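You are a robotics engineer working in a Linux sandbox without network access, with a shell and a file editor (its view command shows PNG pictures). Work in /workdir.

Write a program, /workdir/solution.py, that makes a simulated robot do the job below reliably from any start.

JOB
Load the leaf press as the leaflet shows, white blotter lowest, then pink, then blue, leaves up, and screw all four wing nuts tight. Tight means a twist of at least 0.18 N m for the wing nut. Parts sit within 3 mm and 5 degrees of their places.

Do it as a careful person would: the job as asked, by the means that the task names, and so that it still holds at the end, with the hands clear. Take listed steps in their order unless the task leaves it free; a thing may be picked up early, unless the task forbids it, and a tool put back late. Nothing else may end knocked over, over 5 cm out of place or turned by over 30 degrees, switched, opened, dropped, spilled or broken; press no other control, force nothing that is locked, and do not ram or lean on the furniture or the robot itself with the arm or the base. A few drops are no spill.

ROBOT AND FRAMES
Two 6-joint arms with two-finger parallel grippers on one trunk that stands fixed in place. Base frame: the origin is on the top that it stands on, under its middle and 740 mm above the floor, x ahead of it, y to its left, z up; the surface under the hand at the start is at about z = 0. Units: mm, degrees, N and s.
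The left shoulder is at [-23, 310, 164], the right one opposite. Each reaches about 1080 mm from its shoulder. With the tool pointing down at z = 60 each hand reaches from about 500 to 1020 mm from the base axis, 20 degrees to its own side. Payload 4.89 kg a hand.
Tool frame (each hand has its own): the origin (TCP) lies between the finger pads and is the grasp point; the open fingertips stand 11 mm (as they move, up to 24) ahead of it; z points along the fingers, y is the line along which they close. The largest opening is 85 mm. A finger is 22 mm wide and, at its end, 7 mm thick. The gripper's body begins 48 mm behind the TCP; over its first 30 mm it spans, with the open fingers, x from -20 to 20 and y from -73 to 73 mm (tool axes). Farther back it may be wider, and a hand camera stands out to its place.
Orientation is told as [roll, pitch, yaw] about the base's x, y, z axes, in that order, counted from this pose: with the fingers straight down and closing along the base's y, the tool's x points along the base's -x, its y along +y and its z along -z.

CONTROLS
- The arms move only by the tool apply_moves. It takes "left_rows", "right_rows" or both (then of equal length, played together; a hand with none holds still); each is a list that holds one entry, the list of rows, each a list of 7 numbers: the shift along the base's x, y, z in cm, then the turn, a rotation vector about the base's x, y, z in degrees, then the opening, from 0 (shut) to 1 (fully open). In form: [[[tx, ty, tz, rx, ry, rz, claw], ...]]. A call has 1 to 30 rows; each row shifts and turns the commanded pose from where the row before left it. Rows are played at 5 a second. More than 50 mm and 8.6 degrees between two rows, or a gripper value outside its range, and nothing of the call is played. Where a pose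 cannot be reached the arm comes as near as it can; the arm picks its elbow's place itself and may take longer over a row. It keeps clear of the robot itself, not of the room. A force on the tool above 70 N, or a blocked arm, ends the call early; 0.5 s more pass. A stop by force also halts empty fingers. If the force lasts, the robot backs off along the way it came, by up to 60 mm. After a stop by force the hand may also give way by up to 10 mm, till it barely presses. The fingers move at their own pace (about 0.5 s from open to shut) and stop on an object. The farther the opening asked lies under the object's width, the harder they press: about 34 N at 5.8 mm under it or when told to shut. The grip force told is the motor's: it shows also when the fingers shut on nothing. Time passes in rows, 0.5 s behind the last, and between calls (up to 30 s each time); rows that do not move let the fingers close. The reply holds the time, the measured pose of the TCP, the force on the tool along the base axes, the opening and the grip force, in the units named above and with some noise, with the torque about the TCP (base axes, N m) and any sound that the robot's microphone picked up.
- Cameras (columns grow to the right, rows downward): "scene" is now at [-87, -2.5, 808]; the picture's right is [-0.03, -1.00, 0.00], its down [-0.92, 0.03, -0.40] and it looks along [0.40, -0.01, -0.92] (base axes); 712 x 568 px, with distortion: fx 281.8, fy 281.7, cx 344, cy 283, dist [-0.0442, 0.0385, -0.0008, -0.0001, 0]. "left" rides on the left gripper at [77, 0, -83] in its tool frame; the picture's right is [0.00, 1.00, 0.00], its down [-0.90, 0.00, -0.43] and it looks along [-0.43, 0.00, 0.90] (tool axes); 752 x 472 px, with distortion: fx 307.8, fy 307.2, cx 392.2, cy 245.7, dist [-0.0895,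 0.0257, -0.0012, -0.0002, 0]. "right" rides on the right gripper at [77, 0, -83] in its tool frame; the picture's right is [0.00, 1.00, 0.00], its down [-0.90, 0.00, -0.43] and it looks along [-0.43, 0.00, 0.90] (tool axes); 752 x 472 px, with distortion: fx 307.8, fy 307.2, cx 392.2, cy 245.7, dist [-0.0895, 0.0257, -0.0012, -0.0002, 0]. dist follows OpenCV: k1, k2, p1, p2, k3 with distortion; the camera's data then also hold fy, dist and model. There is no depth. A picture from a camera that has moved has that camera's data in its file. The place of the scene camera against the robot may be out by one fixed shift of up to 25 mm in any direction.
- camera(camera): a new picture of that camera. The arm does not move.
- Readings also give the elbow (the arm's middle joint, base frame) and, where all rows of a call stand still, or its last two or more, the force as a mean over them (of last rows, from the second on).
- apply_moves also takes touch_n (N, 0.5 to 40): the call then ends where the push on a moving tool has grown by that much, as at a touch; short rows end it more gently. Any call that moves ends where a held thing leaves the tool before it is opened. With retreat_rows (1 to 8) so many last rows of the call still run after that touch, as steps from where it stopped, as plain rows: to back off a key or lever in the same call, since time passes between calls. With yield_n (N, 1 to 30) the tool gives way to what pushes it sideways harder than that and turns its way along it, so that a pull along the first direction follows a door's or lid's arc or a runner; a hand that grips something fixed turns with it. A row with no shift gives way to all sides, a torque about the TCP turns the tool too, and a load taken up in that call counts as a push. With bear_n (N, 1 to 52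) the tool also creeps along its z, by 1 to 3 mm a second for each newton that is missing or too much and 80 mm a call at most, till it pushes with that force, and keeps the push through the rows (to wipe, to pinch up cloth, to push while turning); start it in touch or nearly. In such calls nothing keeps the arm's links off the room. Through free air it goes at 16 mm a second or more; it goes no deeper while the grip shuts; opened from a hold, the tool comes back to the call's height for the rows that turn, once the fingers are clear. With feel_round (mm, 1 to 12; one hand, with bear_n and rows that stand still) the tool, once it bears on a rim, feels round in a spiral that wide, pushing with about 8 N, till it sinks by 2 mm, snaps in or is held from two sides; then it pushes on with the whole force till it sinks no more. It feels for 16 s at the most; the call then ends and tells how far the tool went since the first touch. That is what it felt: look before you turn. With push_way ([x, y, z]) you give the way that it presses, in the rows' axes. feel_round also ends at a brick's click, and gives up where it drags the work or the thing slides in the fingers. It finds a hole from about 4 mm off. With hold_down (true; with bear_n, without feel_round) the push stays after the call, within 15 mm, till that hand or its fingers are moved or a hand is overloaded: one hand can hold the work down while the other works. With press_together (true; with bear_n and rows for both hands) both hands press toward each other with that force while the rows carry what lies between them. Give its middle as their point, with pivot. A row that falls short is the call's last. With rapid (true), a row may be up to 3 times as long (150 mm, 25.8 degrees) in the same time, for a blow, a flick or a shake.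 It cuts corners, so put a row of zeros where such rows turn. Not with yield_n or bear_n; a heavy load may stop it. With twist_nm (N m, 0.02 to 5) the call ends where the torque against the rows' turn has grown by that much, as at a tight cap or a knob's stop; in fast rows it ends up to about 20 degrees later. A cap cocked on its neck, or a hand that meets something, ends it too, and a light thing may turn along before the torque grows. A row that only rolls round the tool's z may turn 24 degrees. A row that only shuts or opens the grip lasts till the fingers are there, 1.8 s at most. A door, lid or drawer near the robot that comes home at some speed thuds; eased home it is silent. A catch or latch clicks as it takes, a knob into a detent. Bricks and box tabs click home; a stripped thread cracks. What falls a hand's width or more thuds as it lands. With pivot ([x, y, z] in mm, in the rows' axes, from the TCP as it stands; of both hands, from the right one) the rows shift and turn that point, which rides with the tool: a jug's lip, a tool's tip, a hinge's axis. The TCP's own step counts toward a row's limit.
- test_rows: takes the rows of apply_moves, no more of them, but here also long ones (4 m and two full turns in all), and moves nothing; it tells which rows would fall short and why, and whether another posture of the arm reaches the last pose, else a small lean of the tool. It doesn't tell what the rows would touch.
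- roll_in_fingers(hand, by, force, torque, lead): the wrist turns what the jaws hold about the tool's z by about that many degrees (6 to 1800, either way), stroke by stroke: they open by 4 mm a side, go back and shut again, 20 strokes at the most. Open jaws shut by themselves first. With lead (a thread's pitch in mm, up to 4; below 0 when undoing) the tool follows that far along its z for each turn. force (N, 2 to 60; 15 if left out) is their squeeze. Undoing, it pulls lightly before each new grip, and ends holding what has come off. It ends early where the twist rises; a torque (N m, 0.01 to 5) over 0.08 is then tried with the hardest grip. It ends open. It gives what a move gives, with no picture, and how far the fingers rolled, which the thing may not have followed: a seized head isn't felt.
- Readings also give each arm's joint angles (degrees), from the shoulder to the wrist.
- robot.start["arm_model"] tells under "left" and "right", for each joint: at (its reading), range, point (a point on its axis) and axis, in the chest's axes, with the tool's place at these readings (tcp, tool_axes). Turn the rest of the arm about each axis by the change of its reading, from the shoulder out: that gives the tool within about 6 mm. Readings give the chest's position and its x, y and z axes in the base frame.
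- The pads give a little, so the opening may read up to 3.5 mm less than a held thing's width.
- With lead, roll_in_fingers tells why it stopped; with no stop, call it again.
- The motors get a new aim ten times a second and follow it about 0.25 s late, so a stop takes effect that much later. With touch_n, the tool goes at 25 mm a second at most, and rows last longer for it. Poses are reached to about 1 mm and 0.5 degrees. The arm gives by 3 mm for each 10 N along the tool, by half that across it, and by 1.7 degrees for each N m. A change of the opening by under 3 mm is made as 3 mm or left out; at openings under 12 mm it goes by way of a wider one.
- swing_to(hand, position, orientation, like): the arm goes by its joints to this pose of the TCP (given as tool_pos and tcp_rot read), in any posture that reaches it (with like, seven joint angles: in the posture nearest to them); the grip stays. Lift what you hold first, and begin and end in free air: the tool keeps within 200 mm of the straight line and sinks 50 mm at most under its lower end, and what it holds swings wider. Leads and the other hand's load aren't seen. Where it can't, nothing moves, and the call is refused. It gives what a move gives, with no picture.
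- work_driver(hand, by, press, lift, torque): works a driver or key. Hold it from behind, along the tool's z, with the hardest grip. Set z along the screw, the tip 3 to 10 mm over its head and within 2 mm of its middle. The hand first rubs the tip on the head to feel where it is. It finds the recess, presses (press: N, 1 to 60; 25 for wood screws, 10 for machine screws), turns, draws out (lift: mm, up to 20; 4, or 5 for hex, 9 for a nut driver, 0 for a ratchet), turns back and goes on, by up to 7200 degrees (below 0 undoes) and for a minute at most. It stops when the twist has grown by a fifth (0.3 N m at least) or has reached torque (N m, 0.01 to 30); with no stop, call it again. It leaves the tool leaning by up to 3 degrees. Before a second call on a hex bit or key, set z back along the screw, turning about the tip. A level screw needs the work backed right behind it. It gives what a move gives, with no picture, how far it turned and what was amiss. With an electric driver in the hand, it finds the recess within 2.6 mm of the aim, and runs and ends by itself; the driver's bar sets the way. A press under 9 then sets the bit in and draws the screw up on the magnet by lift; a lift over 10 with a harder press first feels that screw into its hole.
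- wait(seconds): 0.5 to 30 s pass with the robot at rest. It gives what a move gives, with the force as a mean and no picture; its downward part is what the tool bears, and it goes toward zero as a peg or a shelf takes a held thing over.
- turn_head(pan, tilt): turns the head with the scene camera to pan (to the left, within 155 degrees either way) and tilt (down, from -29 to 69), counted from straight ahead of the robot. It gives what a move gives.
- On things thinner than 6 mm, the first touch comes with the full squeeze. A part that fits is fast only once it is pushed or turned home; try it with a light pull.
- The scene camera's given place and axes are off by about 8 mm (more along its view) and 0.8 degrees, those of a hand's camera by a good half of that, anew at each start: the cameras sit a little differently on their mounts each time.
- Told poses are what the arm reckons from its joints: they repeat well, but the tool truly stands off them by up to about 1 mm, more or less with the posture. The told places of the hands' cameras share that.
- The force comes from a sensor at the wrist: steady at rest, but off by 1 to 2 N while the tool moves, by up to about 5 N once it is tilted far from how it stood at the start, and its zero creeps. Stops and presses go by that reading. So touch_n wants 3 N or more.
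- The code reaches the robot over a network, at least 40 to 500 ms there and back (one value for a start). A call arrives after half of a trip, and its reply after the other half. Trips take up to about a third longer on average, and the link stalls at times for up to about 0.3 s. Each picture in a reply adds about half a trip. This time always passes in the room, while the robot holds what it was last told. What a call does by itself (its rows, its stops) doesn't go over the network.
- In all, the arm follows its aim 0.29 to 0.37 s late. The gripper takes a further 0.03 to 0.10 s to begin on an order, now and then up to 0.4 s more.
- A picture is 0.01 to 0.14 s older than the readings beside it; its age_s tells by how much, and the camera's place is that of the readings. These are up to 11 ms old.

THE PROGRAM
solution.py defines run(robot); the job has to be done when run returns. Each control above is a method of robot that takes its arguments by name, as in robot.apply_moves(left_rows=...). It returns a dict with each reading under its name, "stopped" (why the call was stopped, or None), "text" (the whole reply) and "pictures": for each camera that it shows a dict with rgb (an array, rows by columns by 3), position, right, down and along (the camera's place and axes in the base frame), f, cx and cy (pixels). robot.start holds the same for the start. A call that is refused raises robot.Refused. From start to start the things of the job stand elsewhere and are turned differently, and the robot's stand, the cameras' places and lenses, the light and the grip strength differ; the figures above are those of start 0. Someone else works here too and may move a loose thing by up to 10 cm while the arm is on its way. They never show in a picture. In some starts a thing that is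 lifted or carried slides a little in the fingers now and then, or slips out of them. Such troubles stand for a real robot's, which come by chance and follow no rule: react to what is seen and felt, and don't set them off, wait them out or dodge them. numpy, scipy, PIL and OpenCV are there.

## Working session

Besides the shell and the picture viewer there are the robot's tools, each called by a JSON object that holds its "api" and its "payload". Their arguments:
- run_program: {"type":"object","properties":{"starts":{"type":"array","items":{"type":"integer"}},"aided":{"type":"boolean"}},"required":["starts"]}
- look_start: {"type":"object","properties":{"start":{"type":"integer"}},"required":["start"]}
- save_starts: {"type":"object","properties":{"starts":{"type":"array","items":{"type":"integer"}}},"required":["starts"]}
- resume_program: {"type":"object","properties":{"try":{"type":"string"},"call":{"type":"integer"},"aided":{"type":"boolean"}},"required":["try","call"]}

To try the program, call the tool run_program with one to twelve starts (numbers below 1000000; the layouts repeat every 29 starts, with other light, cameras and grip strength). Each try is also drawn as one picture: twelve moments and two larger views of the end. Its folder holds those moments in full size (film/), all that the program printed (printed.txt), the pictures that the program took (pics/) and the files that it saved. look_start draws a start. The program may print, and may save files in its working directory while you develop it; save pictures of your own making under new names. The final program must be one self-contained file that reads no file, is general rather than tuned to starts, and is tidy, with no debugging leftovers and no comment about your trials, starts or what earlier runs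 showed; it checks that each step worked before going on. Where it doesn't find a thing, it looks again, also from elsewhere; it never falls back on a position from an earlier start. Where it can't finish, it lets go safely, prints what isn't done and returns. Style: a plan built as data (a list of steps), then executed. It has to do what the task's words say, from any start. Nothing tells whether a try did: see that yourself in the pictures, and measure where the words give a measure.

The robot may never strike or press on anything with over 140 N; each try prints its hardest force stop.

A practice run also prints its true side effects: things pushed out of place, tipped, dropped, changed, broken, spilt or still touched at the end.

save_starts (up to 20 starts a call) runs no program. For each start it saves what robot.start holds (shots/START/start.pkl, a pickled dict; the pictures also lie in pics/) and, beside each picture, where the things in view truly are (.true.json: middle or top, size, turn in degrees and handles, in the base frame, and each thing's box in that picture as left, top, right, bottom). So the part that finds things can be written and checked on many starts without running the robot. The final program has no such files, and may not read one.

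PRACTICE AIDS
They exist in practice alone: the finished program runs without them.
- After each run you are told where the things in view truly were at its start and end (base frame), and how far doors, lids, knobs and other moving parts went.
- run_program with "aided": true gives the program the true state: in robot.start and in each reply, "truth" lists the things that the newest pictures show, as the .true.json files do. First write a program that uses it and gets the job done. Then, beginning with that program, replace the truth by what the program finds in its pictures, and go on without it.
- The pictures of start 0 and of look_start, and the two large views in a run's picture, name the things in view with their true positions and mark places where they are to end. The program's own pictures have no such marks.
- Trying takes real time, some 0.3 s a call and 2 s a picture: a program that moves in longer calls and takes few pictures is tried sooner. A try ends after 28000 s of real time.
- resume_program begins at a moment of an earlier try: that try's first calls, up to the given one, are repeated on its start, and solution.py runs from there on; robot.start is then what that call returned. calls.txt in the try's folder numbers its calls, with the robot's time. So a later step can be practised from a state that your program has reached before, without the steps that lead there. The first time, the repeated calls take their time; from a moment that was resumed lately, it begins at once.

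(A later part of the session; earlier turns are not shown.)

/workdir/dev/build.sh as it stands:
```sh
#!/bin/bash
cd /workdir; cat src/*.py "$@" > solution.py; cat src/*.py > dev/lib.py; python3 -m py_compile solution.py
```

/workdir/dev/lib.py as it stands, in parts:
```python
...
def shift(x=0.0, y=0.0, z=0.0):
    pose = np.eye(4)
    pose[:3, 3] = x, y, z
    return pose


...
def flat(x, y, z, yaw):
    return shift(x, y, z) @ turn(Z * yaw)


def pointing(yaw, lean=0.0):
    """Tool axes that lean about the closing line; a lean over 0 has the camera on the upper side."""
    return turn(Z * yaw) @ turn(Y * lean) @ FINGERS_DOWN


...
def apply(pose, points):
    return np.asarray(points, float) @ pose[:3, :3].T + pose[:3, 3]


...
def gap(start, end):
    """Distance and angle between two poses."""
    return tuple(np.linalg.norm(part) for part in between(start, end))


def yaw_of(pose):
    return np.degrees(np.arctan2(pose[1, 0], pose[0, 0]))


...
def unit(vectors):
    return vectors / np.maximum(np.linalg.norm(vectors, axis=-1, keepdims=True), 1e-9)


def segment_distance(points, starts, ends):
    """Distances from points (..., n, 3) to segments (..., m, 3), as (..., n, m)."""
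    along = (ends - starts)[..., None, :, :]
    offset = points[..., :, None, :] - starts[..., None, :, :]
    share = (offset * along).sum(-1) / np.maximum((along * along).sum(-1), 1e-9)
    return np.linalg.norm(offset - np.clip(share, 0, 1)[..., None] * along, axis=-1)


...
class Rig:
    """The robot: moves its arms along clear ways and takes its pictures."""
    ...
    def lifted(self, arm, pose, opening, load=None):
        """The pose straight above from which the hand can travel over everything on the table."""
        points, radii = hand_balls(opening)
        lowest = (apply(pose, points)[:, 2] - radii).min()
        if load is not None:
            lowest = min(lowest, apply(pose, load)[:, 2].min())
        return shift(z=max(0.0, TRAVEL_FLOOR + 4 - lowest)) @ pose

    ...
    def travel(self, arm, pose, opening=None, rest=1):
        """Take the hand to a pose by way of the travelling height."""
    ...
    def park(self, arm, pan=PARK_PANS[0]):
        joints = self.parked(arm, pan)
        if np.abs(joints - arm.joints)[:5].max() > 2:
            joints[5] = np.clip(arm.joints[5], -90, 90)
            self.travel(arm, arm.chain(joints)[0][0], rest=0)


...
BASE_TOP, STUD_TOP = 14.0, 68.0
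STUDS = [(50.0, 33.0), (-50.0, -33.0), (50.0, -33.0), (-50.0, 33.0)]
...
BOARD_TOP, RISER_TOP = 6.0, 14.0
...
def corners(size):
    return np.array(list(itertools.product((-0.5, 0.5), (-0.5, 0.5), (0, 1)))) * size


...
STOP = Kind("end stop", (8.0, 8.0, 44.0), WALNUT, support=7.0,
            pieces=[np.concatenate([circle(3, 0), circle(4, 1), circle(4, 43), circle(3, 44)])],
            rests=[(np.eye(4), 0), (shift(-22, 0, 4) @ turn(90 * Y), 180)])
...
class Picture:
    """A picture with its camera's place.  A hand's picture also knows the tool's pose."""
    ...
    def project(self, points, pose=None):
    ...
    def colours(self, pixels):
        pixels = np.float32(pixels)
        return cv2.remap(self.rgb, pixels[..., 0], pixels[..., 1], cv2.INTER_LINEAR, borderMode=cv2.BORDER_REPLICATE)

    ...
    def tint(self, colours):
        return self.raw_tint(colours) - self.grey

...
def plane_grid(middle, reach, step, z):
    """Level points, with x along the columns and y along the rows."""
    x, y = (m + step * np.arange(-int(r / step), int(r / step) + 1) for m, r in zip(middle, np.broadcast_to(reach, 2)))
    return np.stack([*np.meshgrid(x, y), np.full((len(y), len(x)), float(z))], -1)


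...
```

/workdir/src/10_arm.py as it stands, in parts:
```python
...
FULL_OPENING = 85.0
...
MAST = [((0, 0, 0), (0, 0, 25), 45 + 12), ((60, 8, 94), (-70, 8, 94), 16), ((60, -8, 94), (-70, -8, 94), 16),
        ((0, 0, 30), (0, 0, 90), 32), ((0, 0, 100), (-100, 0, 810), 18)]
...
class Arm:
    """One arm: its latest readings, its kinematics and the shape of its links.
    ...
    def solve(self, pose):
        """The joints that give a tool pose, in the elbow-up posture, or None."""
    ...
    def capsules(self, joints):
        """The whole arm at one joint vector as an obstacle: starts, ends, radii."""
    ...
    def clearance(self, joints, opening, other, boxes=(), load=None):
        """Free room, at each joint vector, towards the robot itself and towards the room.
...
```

```bash
cd /workdir && cat src/40_vision.py; cat /tmp/a.py; cat dev/viz.py; cat dev/e5.py
```

```text
# ------------------------------------------------------------------------------------ vision

EDGE_NOISE = 0.35       # pixels


def finger_boxes(opening):
    """Tool-frame boxes (middle pose, size) of the fingers and their links, a little oversize."""
    tip, side = tip_reach(opening), opening / 2
    return [(shift(0, sign * (side + y), tip - back), size) for sign in (-1, 1) for y, back, size in (
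        (3.7, 19, (24, 9.5, 40)), (10, 27, (18, 12, 42)), (17, 66, (42, 36, 52)))]


def blocked(origin, points, boxes):
    """Which of the points are hidden from the origin behind one of the boxes."""
    hidden = np.zeros(points.shape[:-1], bool)
    for middle, size in boxes:
        start = (origin - middle[:3, 3]) @ middle[:3, :3]
        ray = (points - origin) @ middle[:3, :3] + 1e-9
        a, b = (-np.array(size) / 2 - start) / ray, (np.array(size) / 2 - start) / ray
        enter, leave = np.minimum(a, b).max(-1), np.maximum(a, b).min(-1)
        hidden |= (enter < leave) & (enter < 1) & (leave > 0)
    return hidden


class Picture:
    """A picture with its camera's place.  A hand's picture also knows the tool's pose."""

    def __init__(self, shot, arm=None):
        self.rgb = np.float32(shot["rgb"])
        self.told = np.eye(4)
        self.told[:3] = np.stack([shot[key] for key in ("right", "down", "along", "position")], 1)
        self.focus = np.array([shot["f"], shot.get("fy", shot["f"])])
        self.centre = np.array([shot["cx"], shot["cy"]]) - 0.5
        self.lens = np.array(shot.get("dist", np.zeros(5)), float)
        self.arm = arm
        self.tool = None if arm is None else arm.pose.copy()
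        self.screens = [] if arm is None else [(arm.pose @ m, size) for m, size in finger_boxes(arm.opening)]
        self.grey = self.table_colour()

    @property
    def pose(self):
        return self.told if self.arm is None else self.told @ self.arm.eye

    def project(self, points, pose=None):
        pose = self.pose if pose is None else pose
        local = (points - pose[:3, 3]) @ pose[:3, :3]
        depth = np.maximum(local[..., 2], 1.0)
        x, y = local[..., 0] / depth, local[..., 1] / depth
        k1, k2, p1, p2, _ = self.lens
        square = np.minimum(x * x + y * y, 4.0)
        radial = 1 + square * (k1 + k2 * square)
        return self.centre + self.focus * np.stack([x * radial + 2 * p1 * x * y + p2 * (square + 2 * x * x),
                                                    y * radial + p1 * (square + 2 * y * y) + 2 * p2 * x * y], -1)

    def shows(self, points, screens=()):
        pixels = self.project(points)
        inside = ((pixels > 5) & (pixels < np.array(self.rgb.shape[1::-1]) - 6)).all(-1)
        return inside & ~blocked(self.pose[:3, 3], points, [*self.screens, *screens])

    def colours(self, pixels):
        pixels = np.float32(pixels)
        return cv2.remap(self.rgb, pixels[..., 0], pixels[..., 1], cv2.INTER_LINEAR, borderMode=cv2.BORDER_REPLICATE)

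    @staticmethod
    def raw_tint(colours):
        red, green, blue = np.moveaxis(np.log(np.maximum(colours, 0) + 4), -1, 0)
        return np.stack([red - green, blue - green, green], -1)

    def tint(self, colours):
        return self.raw_tint(colours) - self.grey

    def table_colour(self):
        """The tint of the bare table, which shows the camera's colour cast and exposure."""
        points = plane_grid((270, 0), (280, 800), 8.0, 0.0)
        tints = self.raw_tint(self.colours(self.project(points)))[self.shows(points)]
        known = getattr(self.arm, "grey", None)
        grey = np.array([-0.07, -0.11, np.log(120)]) if known is None else known.copy()
        for reach in (0.12, 0.08, 0.06, 0.05) if known is None else (0.05,):
            near = tints[(np.linalg.norm(tints[:, :2] - grey[:2], axis=1) < reach) & (tints[:, 2] > np.log(45))]
            if len(near) > 60:
                grey[2] = np.percentile(near[:, 2], 60)
                grey[:2] = np.median(near[:, :2], 0) if known is None else grey[:2]
        return grey

    def plan_view(self, colour, points):
        """How much each point of a grid has a colour, and whether it can be seen."""
        seen = self.shows(points)
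        return np.float32(colour.likeness(self.tint(self.colours(self.project(points)))) * seen), np.float32(seen)


def plane_grid(middle, reach, step, z):
    """Level points, with x along the columns and y along the rows."""
    x, y = (m + step * np.arange(-int(r / step), int(r / step) + 1) for m, r in zip(middle, np.broadcast_to(reach, 2)))
    return np.stack([*np.meshgrid(x, y), np.full((len(y), len(x)), float(z))], -1)


# -- searching by colour and shape

def stencil(kind, pose, eye, z, step, half):
    """Masks of a part and of its surroundings, as a view from the eye casts them on the level z."""
    body = np.zeros((2 * half + 1,) * 2, np.uint8)
    middle = (pose @ kind.middle)[:2, 3]
    for piece in kind.pieces:
        points = apply(pose, piece[piece[:, 2] == kind.size[2]] if len(kind.edges) else piece)
        cast = eye + (points - eye) * ((z - eye[2]) / (points[:, 2:] - eye[2]))
        cv2.fillConvexPoly(body, cv2.convexHull(np.int32(((cast[:, :2] - middle) / step + half) * 16 + 0.5)), 1, shift=4)
    around = cv2.dilate(body, np.ones((9, 9), np.uint8)) - cv2.dilate(body, np.ones((3, 3), np.uint8))
    if min(kind.size[:2]) > 40:
        body -= cv2.erode(body, np.ones((11, 11), np.uint8))       # leaves cover a blotter's middle
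    return np.float32(body) / body.sum(), np.float32(around) / around.sum()


def spot(picture, kind, middle, reach, rest=0, support=None, most=8):
    """Rough poses (score, pose) of parts of one kind in a picture, within reach of a place."""
    attitude, period = kind.rests[rest]
    attitude = shift(z=kind.support if support is None else support) @ attitude
    z = (attitude @ kind.middle)[2, 3] + (kind.size[2] / 2 if len(kind.edges) else 0)
    length, eye = np.linalg.norm(kind.size), picture.pose[:3, 3]
    width = min(max(kind.size[1], 10), 60)
    coarse = max(width / 10, 1.5)
    grid = plane_grid(middle[:2], reach, coarse, z)
    blurred = cv2.GaussianBlur(picture.plan_view(kind.colour, grid)[0], (0, 0), 0.35 * width / coarse)
    blurred -= 0.7 * cv2.GaussianBlur(blurred, (0, 0), 0.9 * width / coarse)
    peaks = np.argwhere((blurred == ndimage.maximum_filter(blurred, int(1.5 * width / coarse) | 1)) & (blurred > 0.09))
    step = max(length / 75, 0.75)
    half, slack = int(0.62 * length / step) + 6, int(0.4 * length / step)
    found = []
    for row, column in sorted(peaks, key=lambda at: -blurred[tuple(at)])[:most]:
        seed = grid[row, column]
        window = plane_grid(seed[:2], (half + slack + 0.5) * step, step, z)
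        like, seen = picture.plan_view(kind.colour, window)

        def best_at(yaw):
            pose = flat(seed[0], seed[1], 0, yaw) @ attitude
            (body, body_seen), (around, around_seen) = (
                [cv2.matchTemplate(image, mask, cv2.TM_CCORR) for image in (like, seen)]
                for mask in stencil(kind, pose, eye, z, step, half))
            score = body / np.maximum(body_seen, 0.7) - 0.7 * around / np.maximum(around_seen, 0.3)
            at = np.unravel_index(score.argmax(), score.shape)
            return score[at], yaw, shift(*(np.array(at[::-1]) - slack) * step) @ pose
        best = max(map(best_at, range(0, period or 1, 12)), key=lambda trial: trial[0])
        if best[0] > 0.15 and period:
            best = max((best_at(best[1] + more) for more in (-6, -3, 0, 3, 6)), key=lambda trial: trial[0])
        if best[0] > 0.25:
            found.append((best[0], best[2]))
    return apart(kind, found)


def apart(kind, found):
    """The best of scored poses (score, pose, ...) that do not stand for one and the same part."""
    kept = []
    for entry in sorted(found, key=lambda entry: -entry[0]):
        middle = (entry[1] @ kind.middle)[:3, 3]
        boxes = [(other[1] @ kind.middle, kind.size) for other in kept]
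        if box_distance(middle, boxes) > min(kind.size[:2]) / 2 - 1:
            kept.append(entry)
    return kept


# -- fitting a part to the edges in pictures

def expected_edges(picture, kind, pose):
    """Part-frame points on edges that the picture should show, their normals in it, and their flags."""
    if len(kind.edges):
        points, outward = kind.edges[:, :3], kind.edges[:, 3:6]
        pixels, beside, outside = (picture.project(apply(pose, points + 0.1 * step))
                                   for step in (0, np.cross(Z, outward), outward))
        normals = unit(beside - pixels)[:, ::-1] * (1, -1)
        return points, normals * np.sign(((outside - pixels) * normals).sum(1))[:, None], kind.edges[:, 6]
    hulls, samples = [], []
    for owner, piece in enumerate(kind.pieces):
        pixels = picture.project(apply(pose, piece))
        order = cv2.convexHull(np.float32(pixels), returnPoints=False)[:, 0]
        a, b = pixels[order], pixels[np.roll(order, -1)]
        normals = unit(b - a)[:, ::-1] * (1, -1)
        hulls.append((a, normals))
        ends = np.concatenate([[0], np.cumsum(np.linalg.norm(b - a, axis=1))])
        places = np.linspace(0, ends[-1], max(16, int(ends[-1] / 2.2)), endpoint=False)
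        side = np.searchsorted(ends, places, "right") - 1
        share = ((places - ends[side]) / np.diff(ends)[side])[:, None]
        points = piece[order[side]] * (1 - share) + piece[np.roll(order, -1)[side]] * share
        samples.append(np.column_stack([points, normals[side], np.full(len(side), owner)]))
    samples = np.concatenate(samples)
    pixels = picture.project(apply(pose, samples[:, :3]))
    free = np.ones(len(samples), bool)
    for owner, (a, normals) in enumerate(hulls):
        free &= (samples[:, 5] == owner) | (((pixels[:, None] - a) * normals).sum(-1).max(1) > 1.5)
    return samples[free, :3], samples[free, 3:5], np.full(free.sum(), 2)


@dataclass
class Sighting:
    """Where points of a part were found in a picture, each across its edge."""
    picture: Picture
    points: np.ndarray
    pixels: np.ndarray
    normals: np.ndarray
    coloured: np.ndarray
    sought: int
    total: int

    def misses(self, pose, camera=None):
        return ((self.picture.project(apply(pose, self.points), camera) - self.pixels) * self.normals).sum(1)


def sight(picture, kind, pose, reach, screens=()):
    """Search across each expected edge, up to so many pixels away, for the real one."""
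    points, normals, flags = expected_edges(picture, kind, pose)
    total = len(points)
    usable = picture.shows(apply(pose, points), screens) & ((flags > 0) | (reach < 3))
    points, normals, flags = points[usable], normals[usable], flags[usable]
    pixels = picture.project(apply(pose, points))
    if len(points) == 0:
        return Sighting(picture, points, pixels, normals, flags, 0, total)
    offsets = np.arange(-reach - 2.5, reach + 2.6, 0.5)
    line = pixels[:, None] + offsets[:, None] * normals[:, None]
    sideways = (normals[:, ::-1] * (1, -1))[:, None]
    profile = sum(picture.colours(line + k * sideways) for k in (-0.8, 0, 0.8)) / 3
    light = (profile @ (0.3, 0.59, 0.11))[..., None]
    slope = np.linalg.norm(ndimage.gaussian_filter1d(light + 0.6 * (profile - light), 1.3, axis=1, order=1), axis=-1)
    like = kind.colour.likeness(picture.tint(profile))
    before, here, after = slope[:, 3:-5], slope[:, 4:-4], slope[:, 5:-3]
    inner, outer, offsets = like[:, :-8], like[:, 8:], offsets[4:-4]
    contrast = here / (light[:, 4:-4, 0] + 25)
    score = (np.sqrt(np.minimum(contrast, 0.25)) * np.exp(-0.5 * (offsets / (0.8 * reach)) ** 2)
             * np.where(flags[:, None] > 0, 0.25 + inner, 1)
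             * (1 - np.where(flags[:, None] > 1, 0.8, 0.3 * flags[:, None]) * outer))
    score *= (here >= before) & (here > after) & (contrast > 0.012)
    at = np.arange(len(points)), score.argmax(1)
    between_steps = 0.25 * (before - after)[at] / np.minimum((before - 2 * here + after)[at], -1e-6)
    found = score[at] > 0
    pixels = pixels + (offsets[at[1]] + between_steps)[:, None] * normals
    return Sighting(picture, points[found], pixels[found], normals[found],
                    np.where(flags > 0, inner[at], 1)[found], len(points), total)


def robust_solve(misses, step, spread, scale, rounds=3):
    """Gauss-Newton on a step that makes the misses small; spread is its prior, scale a tolerable miss."""
    for _ in range(rounds):
        now = misses(step)
        slopes = np.stack([misses(step + 0.01 * axis) - now for axis in np.eye(len(step))], 1) / 0.01
        weights = 1 / (1 + (now / scale) ** 2) ** 2 / max(scale, 2 * EDGE_NOISE) ** 2
        prior = np.diag(1 / np.square(spread))
        step = step - np.linalg.solve((slopes.T * weights) @ slopes + prior, (slopes.T * weights) @ now + prior @ step)
    return step


@dataclass
class Fit:
    pose: np.ndarray
    quality: float          # the share of the sought edges that lie where they should
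    shown: float            # the share of the part's edges that could be sought
    colour: float           # how far the part has its kind's colour along them
    sightings: list

    def good(self, quality=0.55, shown=0.3):
        return self.quality > quality and self.shown > shown and self.colour > 0.25


def fit(pictures, kind, pose, spread, axes=None, screens=(), reaches=(6, 4, 2.5, 2)):
    """Refine a part's pose.  spread: how far it may be off, along and about axes at the part's middle."""
    frame = (np.eye(4) if axes is None else axes).copy()
    frame[:3, 3] = (pose @ kind.middle)[:3, 3]
    local = inverse(frame) @ pose
    step = np.zeros(6)
    for reach in reaches:
        sightings = [sight(picture, kind, pose, reach, screens) for picture in pictures]

        def misses(trial):
            moved = frame @ nudge(trial) @ local
            return np.concatenate([s.misses(moved) for s in sightings])
        step = robust_solve(misses, step, spread, max(reach / 3, 0.7))
        pose = frame @ nudge(step) @ local
    close = [np.abs(s.misses(pose)) < 0.9 for s in sightings]
    return Fit(pose, min(c.sum() / max(s.sought, 1) for c, s in zip(close, sightings)),
               max(s.sought / s.total for s in sightings),
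               min(s.coloured[c].mean() if c.any() else 0 for c, s in zip(close, sightings)), sightings)

import sys; sys.path.insert(0,'dev')
from viz import *
D=pickle.load(open('dev/d8.pkl','rb')); st=pickle.load(open('shots/0/start.pkl','rb'))
A={n:Arm(n,st) for n in('left','right')}
A['left'].eye=nudge([-2.3,.2,9.3,-.2,.03,-.44])
def pic(i):
    a=A[D[i][1]]; a.read(D[i][2]); return Picture(D[i][3],a)
A['left'].grey=pic(0).grey; print(A['left'].grey,[pic(i).grey[2].round(2) for i in range(20,31)])
T=[]
for i,kind,at,reach in [(0,BASE,(257,-84),150),(2,BASE,(257,-84),150),(20,STOP,(280,143),100),(21,STOP,(280,143),100),(20,WHITE_BLOTTER,(400,200),200),(20,BLUE_BLOTTER,(400,200),200),(22,WASHER,(215,250),100),(23,WASHER,(215,202),40),(24,BATTEN,(294,-280),100),(25,BATTEN,(294,-280),100),(24,CARD,(400,-300),150),(26,NUT,(300,-420),130),(28,NUT,(300,-420),130),(29,NUT,(300,-420),130)]:
    p=pic(i); t=time.time(); S=spot(p,kind,at,reach); t1=time.time()
    for sc,P in S:
        f=fit([p],kind,P,(3,3,3,1,1,5) if kind is not NUT else (3,3,3,8,8,8))
        print(i,kind.name,round(sc,2),desc(kind,f.pose),f'q{f.quality:.2f} s{f.shown:.2f} c{f.colour:.2f}',f'{t1-t:.2f} {time.time()-t1:.2f}'); T.append(tile(p,kind,f,260,text=str(i)))
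sheet_of(T,7)
import sys,pickle,time,json; sys.path.insert(0,'/workdir/dev')
from lib import *
np.set_printoptions(suppress=True,precision=2,linewidth=170)
def tile(pic,kind,f,out=300,pad=10,text=''):
    uv=pic.project(apply(f.pose,kind.points())); c=(uv.min(0)+uv.max(0))/2; h=(uv.max(0)-uv.min(0)).max()/2+pad; s=out/2/h
    M=np.float32([[s,0,out/2-s*c[0]],[0,s,out/2-s*c[1]]]); im=cv2.warpAffine(np.uint8(255*(pic.rgb[...,::-1]/255)**.7),M,(out,out),flags=cv2.INTER_CUBIC)
    P,_,_=expected_edges(pic,kind,f.pose)
    for q in pic.project(apply(f.pose,P)): cv2.circle(im,tuple(np.int32((q-c)*s*4+out*2)),4,(0,0,255),-1,shift=2)
    for sg in f.sightings:
        if sg.picture is pic:
            for q in sg.pixels: cv2.circle(im,tuple(np.int32((q-c)*s*4+out*2)),3,(0,255,0),-1,shift=2)
    cv2.putText(im,f'{text} q{f.quality:.2f} s{f.shown:.2f} c{f.colour:.2f}',(2,12),0,.42,(0,255,255),1)
    return im
def sheet_of(tiles,n=6,name='view/a.png'):
    tiles=list(tiles); tiles+=[tiles[0]*0]*(-len(tiles)%n)
    cv2.imwrite('/workdir/'+name,np.vstack([np.hstack(tiles[i:i+n]) for i in range(0,len(tiles),n)]))
def desc(kind,P): return f'{(P@kind.middle)[:3,3].round(1)} yaw {yaw_of(P):.1f} tilt {tilt_of(P):.1f}'
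import pickle,time
def run(robot):
    g=Rig(robot); D=[]; L,Rr=g.arms
    def shot(a,tag):
        Lr={k:v for k,v in g.reply.items() if k not in('text','truth','pictures')}
        p=robot.camera(camera=a.name)['pictures'][a.name]; D.append((tag,a.name,Lr,p))
    def view(a,target,yaw,dist,lean=0,tag=''):
        T=pointing(yaw,lean); d=T[:3,:3]@unit(np.array([-.30,0,.95]))
        T[:3,3]=np.array(target)-d*dist-T[:3,:3]@np.array([77,0,-83.])
        q=a.solve(T); o=g.other(a)
        if q is None or a.clearance(q,85,o.capsules(o.joints))[0][0]<0: print('skip',tag,yaw); return
        try: g.travel(a,T,rest=2)
        except Trouble as e: print(tag,yaw,e); return
        shot(a,tag)
    g.park(Rr)
    B=[257,-84,20]
    for a in (L,Rr):
      for yaw,dist,pitch in [(0,260,0),(55,230,0),(55,200,20),(100,230,0),(145,230,0),(145,300,0),(145,230,-15),(55,300,0),(-35,230,0),(-35,200,0),(-80,230,0),(-125,230,0),(-125,230,20)]:
        view(a,B,yaw,dist,pitch,'base')
      if a is L:
        for w in (58,32,22,18,8,0,85):
            g.travel(a,shift(430,-30,130)@pointing(0),w,rest=3); shot(a,'fingers')
        view(a,[280,143,30],-30,170,0,'stops'); view(a,[280,143,30],-100,170,-15,'stops')
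        view(a,[215,202,15],60,130,0,'washer'); view(a,[215,202,15],60,120,-25,'washer')
        view(a,[294,-280,12],-22,150,0,'batten'); view(a,[294,-280,12],68,150,0,'batten')
        g.park(Rr,165)
        for yaw,dist,pitch in [(127,125,0),(127,125,17),(37,125,0),(-53,125,0),(-53,120,-20),(-143,125,0)]:
            view(a,[314,-425,13],yaw,dist,pitch,'nut')
        g.park(L)
    g.park(Rr)
    for pan,tilt in ((0,66),(90,35),(-90,35),(150,35)):
        robot.turn_head(pan=pan,tilt=tilt); D.append(('scene','scene',None,robot.camera(camera='scene')['pictures']['scene']))
    pickle.dump(D,open('shots.pkl','wb'))
```

```bash
cd /workdir && sed -i 's|return np.float32(body) / body.sum(), np.float32(around) / around.sum()|return np.float32(body / body.sum()), np.float32(around / around.sum())|' src/40_vision.py && dev/build.sh && python3 /tmp/a.py; cat view/ov.txt | head -40
```

```text
[-0.07 -0.1   4.85] [np.float64(5.05), np.float64(4.95), np.float64(4.94), np.float64(4.85), np.float64(4.7), np.float64(4.83), np.float64(4.72), np.float64(4.63), np.float64(4.72), np.float64(4.7), np.float64(4.67)]
0 press base 0.91 [256.  -84.1   6.8] yaw 54.6 tilt 0.2 q0.99 s1.00 c0.98 0.35 0.02
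2 press base 0.82 [255.9 -84.3   6.7] yaw 54.6 tilt 0.2 q1.00 s1.00 c0.94 0.33 0.02
20 end stop 0.41 [258.1 133.2  27.5] yaw -0.2 tilt 1.3 q0.72 s1.00 c0.48 0.07 0.01
20 white blotter 0.86 [420.2 144.4  16.1] yaw -4.1 tilt 0.2 q1.00 s0.70 c0.95 0.81 0.02
20 white blotter 0.65 [547.   61.9  14.9] yaw 90.5 tilt 0.3 q0.86 s0.56 c0.98 0.81 0.04
20 white blotter 0.53 [416.   -2.3  16. ] yaw 151.9 tilt 0.8 q0.27 s0.90 c0.76 0.81 0.06
20 white blotter 0.49 [228.9  82.8  15.6] yaw 164.1 tilt 0.1 q0.08 s0.87 c0.60 0.81 0.09
20 blue blotter 0.89 [426.5 231.9  15.9] yaw -4.0 tilt 0.3 q1.00 s0.67 c1.00 0.17 0.02
22 washer 0.83 [214.8 201.6  15.2] yaw 0.0 tilt 0.1 q1.00 s1.00 c0.99 0.10 0.01
22 washer 0.65 [221.8 301.   15.1] yaw 0.0 tilt 0.2 q0.98 s1.00 c0.82 0.10 0.04
22 washer 0.64 [218.2 251.1  15.4] yaw -0.0 tilt 0.2 q1.00 s1.00 c0.85 0.10 0.06
22 washer 0.55 [225.3 350.9  15. ] yaw 0.0 tilt 0.1 q0.98 s1.00 c0.89 0.10 0.08
22 washer 0.5 [187.8 155.5  15.1] yaw -0.0 tilt 0.0 q0.07 s0.97 c0.99 0.10 0.11
22 washer 0.39 [162.  295.5  14.4] yaw 0.0 tilt 0.0 q0.10 s0.88 c0.96 0.10 0.13
22 washer 0.39 [176.9 253.2  15.2] yaw -0.0 tilt 0.1 q0.14 s1.00 c0.87 0.10 0.15
22 washer 0.33 [129.7 182.9  15. ] yaw 0.0 tilt 0.0 q0.04 s0.78 c0.99 0.10 0.17
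23 washer 0.73 [214.5 201.2  14.9] yaw 0.0 tilt 0.1 q1.00 s1.00 c0.94 0.03 0.01
23 washer 0.5 [184.2 158.   14.9] yaw 0.0 tilt 0.0 q0.14 s0.76 c0.32 0.03 0.04
23 washer 0.45 [191.7 251.7  15. ] yaw 0.0 tilt 0.1 q0.14 s1.00 c0.91 0.03 0.06
24 clamp batten 0.96 [ 293.1 -279.5   11.9] yaw 68.3 tilt 2.0 q1.00 s1.00 c1.00 0.83 0.02
24 clamp batten 0.27 [ 419.2 -300.9    8.8] yaw 0.1 tilt 0.0 q0.29 s1.00 c0.55 0.83 0.04
25 clamp batten 0.62 [ 293.3 -279.5   11.3] yaw 68.8 tilt 0.2 q0.80 s1.00 c0.81 1.01 0.02
25 clamp batten 0.25 [ 431.1 -352.1    9. ] yaw 0.0 tilt 0.0 q0.37 s0.76 c0.46 1.01 0.04
24 drying card 0.82 [ 423.9 -281.5   16.4] yaw 0.0 tilt 0.2 q1.00 s0.96 c0.96 0.50 0.02
24 drying card 0.74 [ 400.4 -369.9   15.5] yaw 0.3 tilt 0.5 q0.80 s0.66 c0.88 0.50 0.05
26 wing nut 0.94 [ 314.1 -425.3   14. ] yaw 161.8 tilt 89.5 q0.92 s1.00 c0.90 1.27 0.02
26 wing nut 0.9 [ 312.5 -381.5   14.2] yaw 12.3 tilt 90.3 q0.77 s1.00 c0.91 1.27 0.05
26 wing nut 0.64 [ 215.9 -428.9   10.6] yaw -163.4 tilt 96.8 q0.79 s0.53 c0.85 1.27 0.08
26 wing nut 0.49 [ 257.9 -509.6   10.3] yaw 116.7 tilt 93.2 q0.29 s1.00 c0.75 1.27 0.11
26 wing nut 0.38 [ 355.2 -368.4   10.2] yaw -112.4 tilt 92.8 q0.14 s1.00 c0.71 1.27 0.14
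26 wing nut 0.32 [ 433.6 -287.6    9.5] yaw -163.0 tilt 87.4 q0.30 s0.66 c0.40 1.27 0.16
26 wing nut 0.29 [ 352.4 -460.5    9.9] yaw -150.3 tilt 89.8 q0.09 s0.74 c0.43 1.27 0.19
28 wing nut 0.91 [ 314.2 -424.9   11.6] yaw 25.8 tilt 90.8 q0.83 s1.00 c0.95 0.80 0.02
28 wing nut 0.88 [ 312.6 -380.1   12.3] yaw -8.8 tilt 91.3 q0.70 s1.00 c0.90 0.80 0.05
28 wing nut 0.52 [ 382.8 -479.    10.3] yaw -94.4 tilt 101.1 q0.29 s1.00 c0.86 0.80 0.08
28 wing nut 0.48 [ 360.8 -383.6   10.1] yaw 96.3 tilt 83.6 q0.27 s1.00 c0.82 0.80 0.12
29 wing nut 0.93 [ 313.3 -424.2   13.8] yaw -49.8 tilt 94.1 q0.82 s1.00 c0.93 1.13 0.02
29 wing nut 0.9 [ 312.7 -380.3   12.5] yaw -32.9 tilt 94.2 q0.85 s1.00 c0.92 1.13 0.05
29 wing nut 0.64 [ 252.7 -509.1   10.6] yaw -177.0 tilt 90.4 q0.35 s1.00 c0.98 1.13 0.08
29 wing nut 0.64 [ 219.  -428.4   13.2] yaw 179.0 tilt 97.7 q0.83 s0.58 c0.80 1.13 0.12
29 wing nut 0.56 [ 361.  -443.5   10.2] yaw -156.1 tilt 90.0 q0.36 s1.00 c0.84 1.13 0.15
29 wing nut 0.37 [ 361.  -347.4    8.3] yaw 18.6 tilt 89.8 q0.21 s1.00 c0.76 1.13 0.19
== 0 [471.2, -57.2, 260.6] [446.7, -537.6, 253.2] [-1.9, 66.4]
    clamp batten [90.0, -274.0, 6.0] [92.0, 22.0, 12.0] 136.0 0 [0.0, 12.0]
    clamp batten [294.0, -280.0, 12.0] [92.0, 22.0, 12.0] -112.0 0 [6.0, 18.0]
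    drying card [425.0, -458.0, 16.0] [161.0, 58.0, 4.0] 0.0 0 [14.0, 18.0]
    drying card [425.0, -370.0, 16.0] [161.0, 58.0, 4.0] 0.0 0 [14.0, 18.0]
    drying card [425.0, -282.0, 16.0] [161.0, 58.0, 4.0] 0.0 0 [14.0, 18.0]
    end stop [259.0, 133.0, 29.0] [8.0, 8.0, 44.0] -94.0 0 [7.0, 51.0]
    fern blotter [434.0, 319.0, 16.0] [161.0, 58.0, 3.0] -4.0 0 [14.0, 17.0]
    ivy blotter [422.0, 144.0, 16.0] [161.0, 58.0, 3.0] -4.0 0 [14.0, 17.0]
    leaf press base [257.0, -84.0, 34.0] [204.0, 104.0, 68.0] 55.0 0 [0.0, 68.0]
    pressing plate [289.0, 284.0, 19.0] [161.0, 58.0, 9.0] -94.0 0 [14.0, 23.0]
    wide washer [215.0, 202.0, 15.0] [18.0, 18.0, 2.0] -94.0 0 [14.0, 16.0]
    wide washer [219.0, 252.0, 15.0] [18.0, 18.0, 2.0] -94.0 0 [14.0, 16.0]
    wide washer [223.0, 301.0, 15.0] [18.0, 18.0, 2.0] -94.0 0 [14.0, 16.0]
    wide washer [226.0, 351.0, 15.0] [18.0, 18.0, 2.0] -94.0 0 [14.0, 16.0]
    willow blotter [428.0, 232.0, 16.0] [161.0, 58.0, 3.0] -4.0 0 [14.0, 17.0]
    wing nut [314.0, -425.0, 13.0] [32.0, 13.0, 18.0] -143.0 90 [6.0, 19.0]
== 1 [352.1, 895.8, 300.7] [473.5, 33.5, 314.1] [27.0, 66.1]
    clamp batten [183.0, -56.0, 9.0] [92.0, 22.0, 12.0] 103.0 9 [0.0, 19.0]
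    clamp batten [301.0, -6.0, 12.0] [92.0, 22.0, 12.0] -90.0 0 [6.0, 18.0]
    drying card [425.0, -158.0, 16.0] [161.0, 58.0, 4.0] 0.0 0 [14.0, 18.0]
    drying card [425.0, -70.0, 16.0] [161.0, 58.0, 4.0] 0.0 0 [14.0, 18.0]
    drying card [425.0, 18.0, 16.0] [161.0, 58.0, 4.0] 0.0 0 [14.0, 18.0]
    end stop [282.0, 477.0, 29.0] [8.0, 8.0, 44.0] -90.0 0 [7.0, 51.0]
    fern blotter [401.0, 651.0, 16.0] [161.0, 58.0, 3.0] 0.0 0 [14.0, 17.0]
    ivy blotter [400.0, 475.0, 16.0] [161.0, 58.0, 3.0] 0.0 0 [14.0, 17.0]
    leaf press base [306.0, 272.0, 34.0] [204.0, 104.0, 68.0] 130.0 0 [0.0, 68.0]
    pressing plate [258.0, 606.0, 19.0] [161.0, 58.0, 9.0] -90.0 0 [14.0, 23.0]
    wide washer [190.0, 519.0, 15.0] [18.0, 18.0, 2.0] -90.0 0 [14.0, 16.0]
    wide washer [190.0, 569.0, 15.0] [18.0, 18.0, 2.0] -90.0 0 [14.0, 16.0]
    wide washer [190.0, 619.0, 15.0] [18.0, 18.0, 2.0] -90.0 0 [14.0, 16.0]
    wide washer [191.0, 669.0, 15.0] [18.0, 18.0, 2.0] -90.0 0 [14.0, 16.0]
    willow blotter [400.0, 563.0, 16.0] [161.0, 58.0, 3.0] 0.0 0 [14.0, 17.0]
    wing nut [67.0, -53.0, 7.0] [32.0, 13.0, 18.0] 173.0 90 [0.0, 13.0]
== 2 [560.6, 13.1, 334.8] [512.1, -504.7, 353.0] [-12.4, 64.4]
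    clamp batten [294.0, -466.0, 12.0] [92.0, 22.0, 12.0] -91.0 0 [6.0, 18.0]
    drying card [427.0, -439.0, 16.0] [161.0, 58.0, 4.0] -1.0 0 [14.0, 18.0]
    drying card [427.0, -351.0, 16.0] [161.0, 58.0, 4.0] -1.0 0 [14.0, 18.0]
    drying card [428.0, -263.0, 16.0] [161.0, 58.0, 4.0] -1.0 0 [14.0, 18.0]
    end stop [264.0, 127.0, 29.0] [8.0, 8.0, 44.0] -90.0 0 [7.0, 51.0]
```

View /workdir/view/a.png

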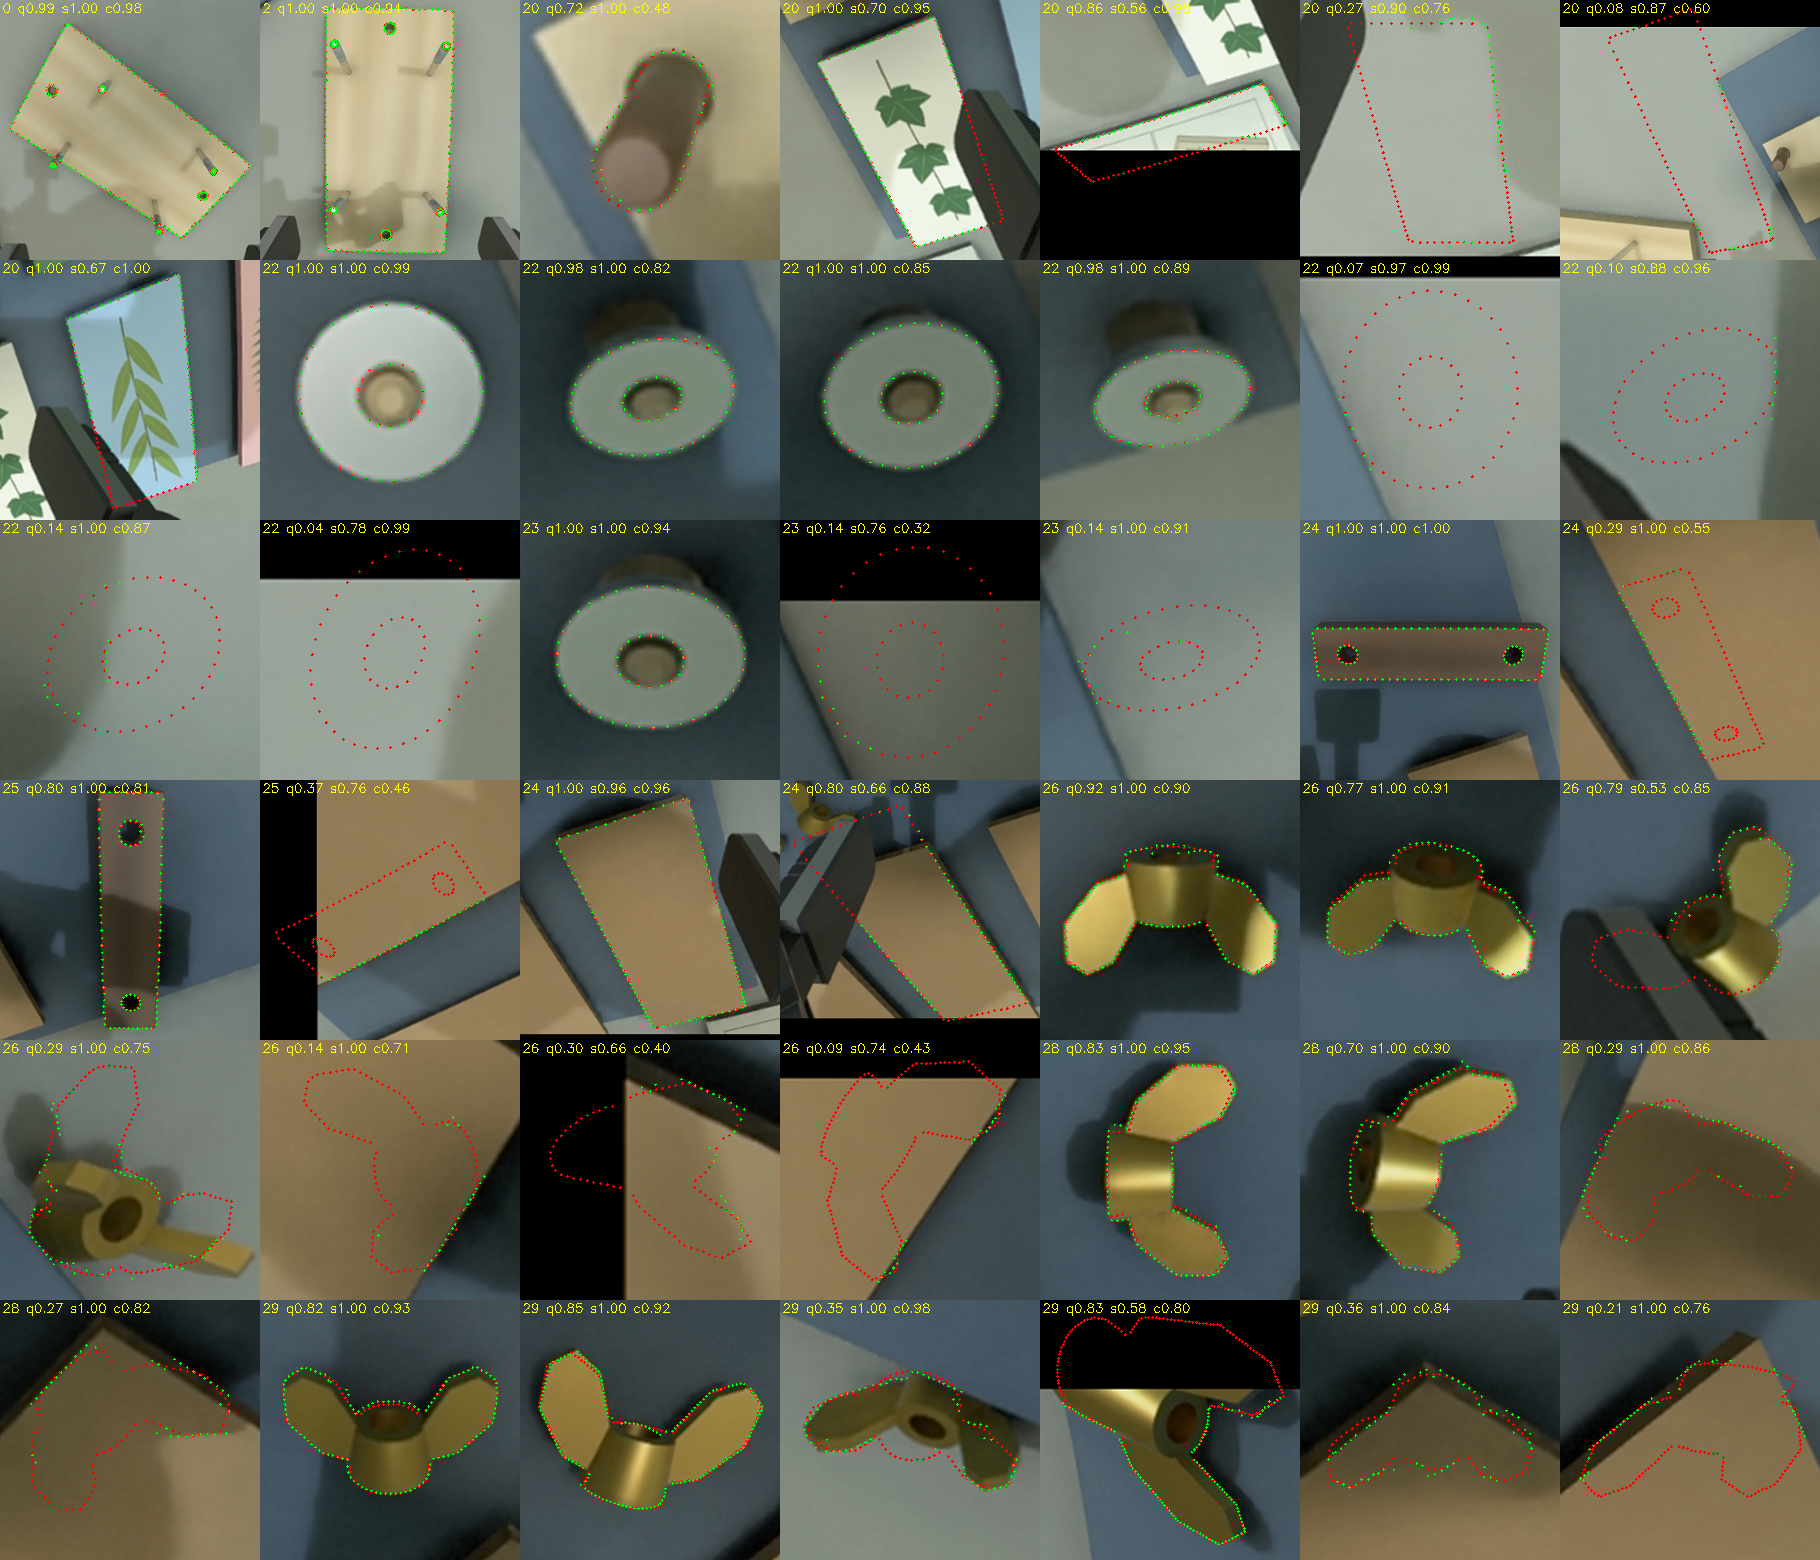

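View /workdir/start0/pics/000_scene.png

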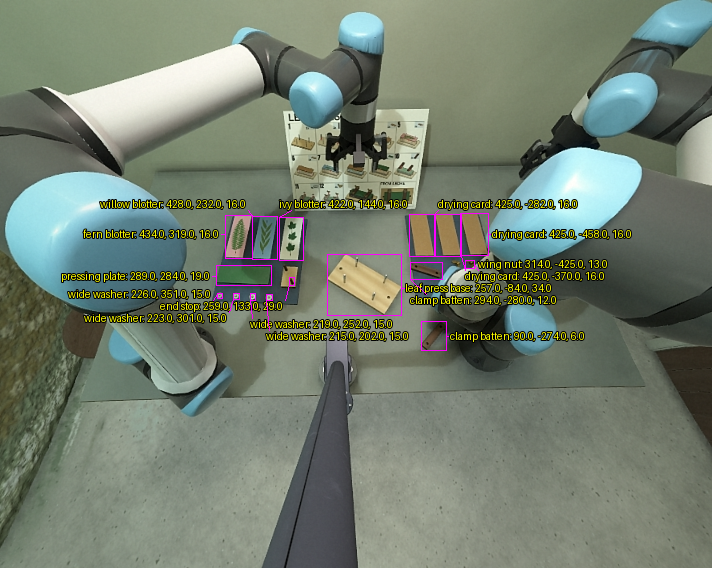

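```bash
cd /workdir; python3 - <<'E'
import sys; sys.path.insert(0,'dev')
from viz import *
st=pickle.load(open('shots/0/start.pkl','rb'))
A={n:Arm(n,st) for n in('left','right')}
print(A['left'].limits.T, A['left'].root, A['left'].hand, A['left'].wrist_out, A['left'].knuckle)
import glob,collections
t=collections.Counter()
for s in range(29):
    seen=set()
    for f in glob.glob(f'shots/{s}/pics/*.true.json'):
        J=json.load(open(f))
        L=J if isinstance(J,list) else J.get('things',J)
        for e in L:
            if 'nut' in e['name']:
                k=json.dumps({a:b for a,b in e.items() if a not in('box',)})
                seen.add(k)
    if s==0: print(seen)
E
grep "wing nut" view/ov.txt | awk '{print $(NF-2)}' | sort -n | uniq -c | tr '\n' ' '; grep "base" view/ov.txt | awk '{print $4,$5,$10}' | tr '\n' ';'
```

```text
[[-170.  -95.    2.  -66. -170. -175.]
 [ 170.  112.  164.  273.  170.  175.]] [ 60.  420.  164.1] 242.014 134.03884000000002 99.96424000000003
{'{"name": "wing nut", "centre": [314.0, -425.0, 13.0], "size": [32.0, 13.0, 18.0], "yaw": -143.0, "tilt": 90, "foot_top_z": [6.0, 19.0]}'}
     20 90       1 100       1 115 [257.0, -84.0, 55.0;[306.0, 272.0, 130.0;[327.0, -71.0, -55.0;[346.0, 243.0, 87.0;[194.0, 229.0, -134.0;[246.0, -87.0, -62.0;[368.0, 274.0, 114.0;[342.0, 228.0, -132.0;[313.0, 223.0, -137.0;[232.0, -36.0, -172.0;[235.0, -8.0, 95.0;[216.0, -51.0, 6.0;[230.0, 41.0, 106.0;[290.0, 205.0, 125.0;[325.0, 258.0, -150.0;[295.0, -292.0, -37.0;[227.0, 43.0, 7.0;[336.0, -293.0, -102.0;[326.0, 259.0, 133.0;[275.0, 272.0, -101.0;[366.0, 231.0, 34.0;[239.0, 232.0, 130.0;[244.0, 232.0, -83.0;[338.0, -114.0, -151.0;[340.0, 225.0, -175.0;[310.0, 263.0, 13.0;[294.0, 250.0, 90.0;[221.0, 14.0, -18.0;[243.0, -17.0, -166.0;
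```

```bash
cd /workdir && cat > src/50_bench.py <<'E'

# ---------------------------------------------------------------- what is known of the table

@dataclass(eq=False)
class Part:
    kind: Kind
    pose: np.ndarray        # in the base frame; in the tool's while a hand holds it
    trust: float = 0.0

    def outline(self):
        return apply(self.pose, np.concatenate([corners(np.multiply(self.kind.size, (share, 1, 1)))
                                                for share in (1, 0.5, 0)]))

    def middle(self):
        return (self.pose @ self.kind.middle)[:3, 3]

    def box(self, margin=0.0):
        return self.pose @ self.kind.middle, np.add(self.kind.size, 2 * margin)


class Bench:
    """The parts that were found, those that are built in, and a map of the table under them."""
    CELL = 3.0

    def __init__(self):
        self.press = None
        self.loose = []
        self.built = []         # parts in the press's frame
        self.stands = []        # boxes of the risers and holders that parts were taken from
        self.cells = plane_grid((240, 0), (360, 900), self.CELL, BOARD_TOP / 2)
        self.sums = np.zeros((3, *self.cells.shape[:2]), np.float32)     # felt, bare table, weight

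    def stack(self):
        return [Part(part.kind, self.press.pose @ part.pose) for part in self.built]

    def boxes(self, without=None):
        """Everything that a hand has to keep clear of."""
        boxes = [part.box() for part in self.loose + self.stack() if part is not without]
        boxes += [self.stand(part) for part in self.loose if part.kind is STOP and part.middle()[2] > 24]
        boxes += [(self.press.pose @ shift(x, y, STUD_TOP / 2), (6, 6, STUD_TOP)) for x, y in STUDS]
        return boxes + self.stands + [self.press.box()]

    @staticmethod
    def stand(part):
        """A box round whatever raises a part off the table."""
        x, y, z = part.pose[:3, 3]
        size = (70, 70, HOLDER_TOP) if part.kind is STOP else (*part.kind.size[:2], z)
        return flat(x, y, size[2] / 2, yaw_of(part.pose)), size

    def chart(self, picture):
        """Add what a picture shows of the felt boards and of the bare table."""
        distance = np.linalg.norm(self.cells - picture.pose[:3, 3], axis=-1)
        near = distance < 2.0 * picture.pose[2, 3]
        points = self.cells[near]
        tints = picture.tint(picture.colours(picture.project(points[:, None].reshape(-1, 1, 3)[:32000])))

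    def share(self, layer, reach):
        """For each cell, the least and the most of a layer that is found within reach of it."""
        values = self.sums[layer] / np.maximum(self.sums[2], 1e-9)
        size = 2 * int(round(reach / self.CELL)) + 1
        return ndimage.minimum_filter(values, size), ndimage.maximum_filter(values, size)
E
cat > src/50_bench.py <<'E'

# ---------------------------------------------------------------- what is known of the table

@dataclass(eq=False)
class Part:
    kind: Kind
    pose: np.ndarray        # in the base frame; in the tool's while a hand holds it

    def outline(self):
        return apply(self.pose, np.concatenate([corners(np.multiply(self.kind.size, (share, 1, 1)))
                                                for share in (1, 0.5, 0)]))

    def middle(self):
        return (self.pose @ self.kind.middle)[:3, 3]

    def box(self, margin=0.0):
        return self.pose @ self.kind.middle, np.add(self.kind.size, 2 * margin)
E
cat > src/60_looking.py <<'E'

# ----------------------------------------------------------------------------------- looking

CAMERA_PLACE = np.array([77.0, 0.0, -83.0])
SIGHT_LINE = unit(np.array([-0.33, 0.0, 0.94]))     # passes the picture's middle on the side away from the fingers


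def viewpoints(rig, arm, target, distance, leans=(20, 5, 35, -12), opening=FULL_OPENING):
    """Tool poses, the handiest first, from which a hand's camera has a free view of a point."""
    other = rig.other(arm).capsules(rig.other(arm).joints)
    screens = [np.concatenate([a, b]) for a, b in zip(other, map(np.array, zip(*MAST)))]
    found = []
    for (rank, lean), yaw in itertools.product(enumerate(leans), range(0, 360, 20)):
        pose = pointing(yaw, lean)
        pose[:3, 3] = target - pose[:3, :3] @ (CAMERA_PLACE + distance * SIGHT_LINE)
        pose = rig.lifted(arm, pose, opening)
        joints = arm.solve(pose)
        if joints is None or arm.clearance(joints, opening, other)[0][0] < 8:
            continue
        ray = np.linspace(target, apply(pose, CAMERA_PLACE), 12)
        if (segment_distance(ray, *screens[:2]) - screens[2]).min() > -5:
            found.append((60 * rank + np.abs(joints - arm.joints) @ (1, 1, 1, 1, 1, 0.5), pose))
    return [pose for _, pose in sorted(found, key=lambda entry: entry[0])]


def varied(poses, count):
    """So many of the poses, beginning with the first, that are turned as differently as can be."""
    chosen = poses[:1]
    while len(chosen) < min(count, len(poses)):
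        chosen.append(max(poses, key=lambda pose: min(gap(pose, earlier)[1] for earlier in chosen)))
    return chosen


def snap(rig, arm):
    return Picture(rig.robot.camera(camera=arm.name)["pictures"][arm.name], arm)
E
cat > dev/e6.py <<'E'
import pickle,time
def run(robot):
    g=Rig(robot); D=[]; L,Rr=g.arms
    def shot(a,tag):
        Lr={k:v for k,v in g.reply.items() if k not in('text','truth','pictures')}
        r=robot.camera(camera=a.name); p=r['pictures'][a.name]
        p=dict(p); p['rgb']=cv2.imencode('.png',p['rgb'])[1]
        D.append((tag,a.name,Lr,p,r.get('truth')))
    try:
      for a in (Rr,L):
        s=1 if a is L else -1
        if a is Rr:
            g.park(L)
        for x,y in [(130,110),(350,40),(340,320),(330,620),(170,640)]:
            V=viewpoints(g,a,np.array([x,y*s,10.]),320)
            if not V: print('none',x,y*s); continue
            try: g.travel(a,V[0],85,rest=2)
            except Trouble as e: print(x,y*s,e); continue
            print(a.name,x,y*s,np.round(gap(a.pose,V[0]),2))
            shot(a,(x,y*s))
        g.park(a)
    except Trouble as e: print(e)
    robot.turn_head(pan=0,tilt=66); r=robot.camera(camera='scene'); p=dict(r['pictures']['scene']); p['rgb']=cv2.imencode('.png',p['rgb'])[1]
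    D.append(('scene','scene',None,p,r.get('truth')))
    pickle.dump(D,open('shots.pkl','wb'))
E
dev/build.sh dev/e6.py
```

```text
(no output)
```

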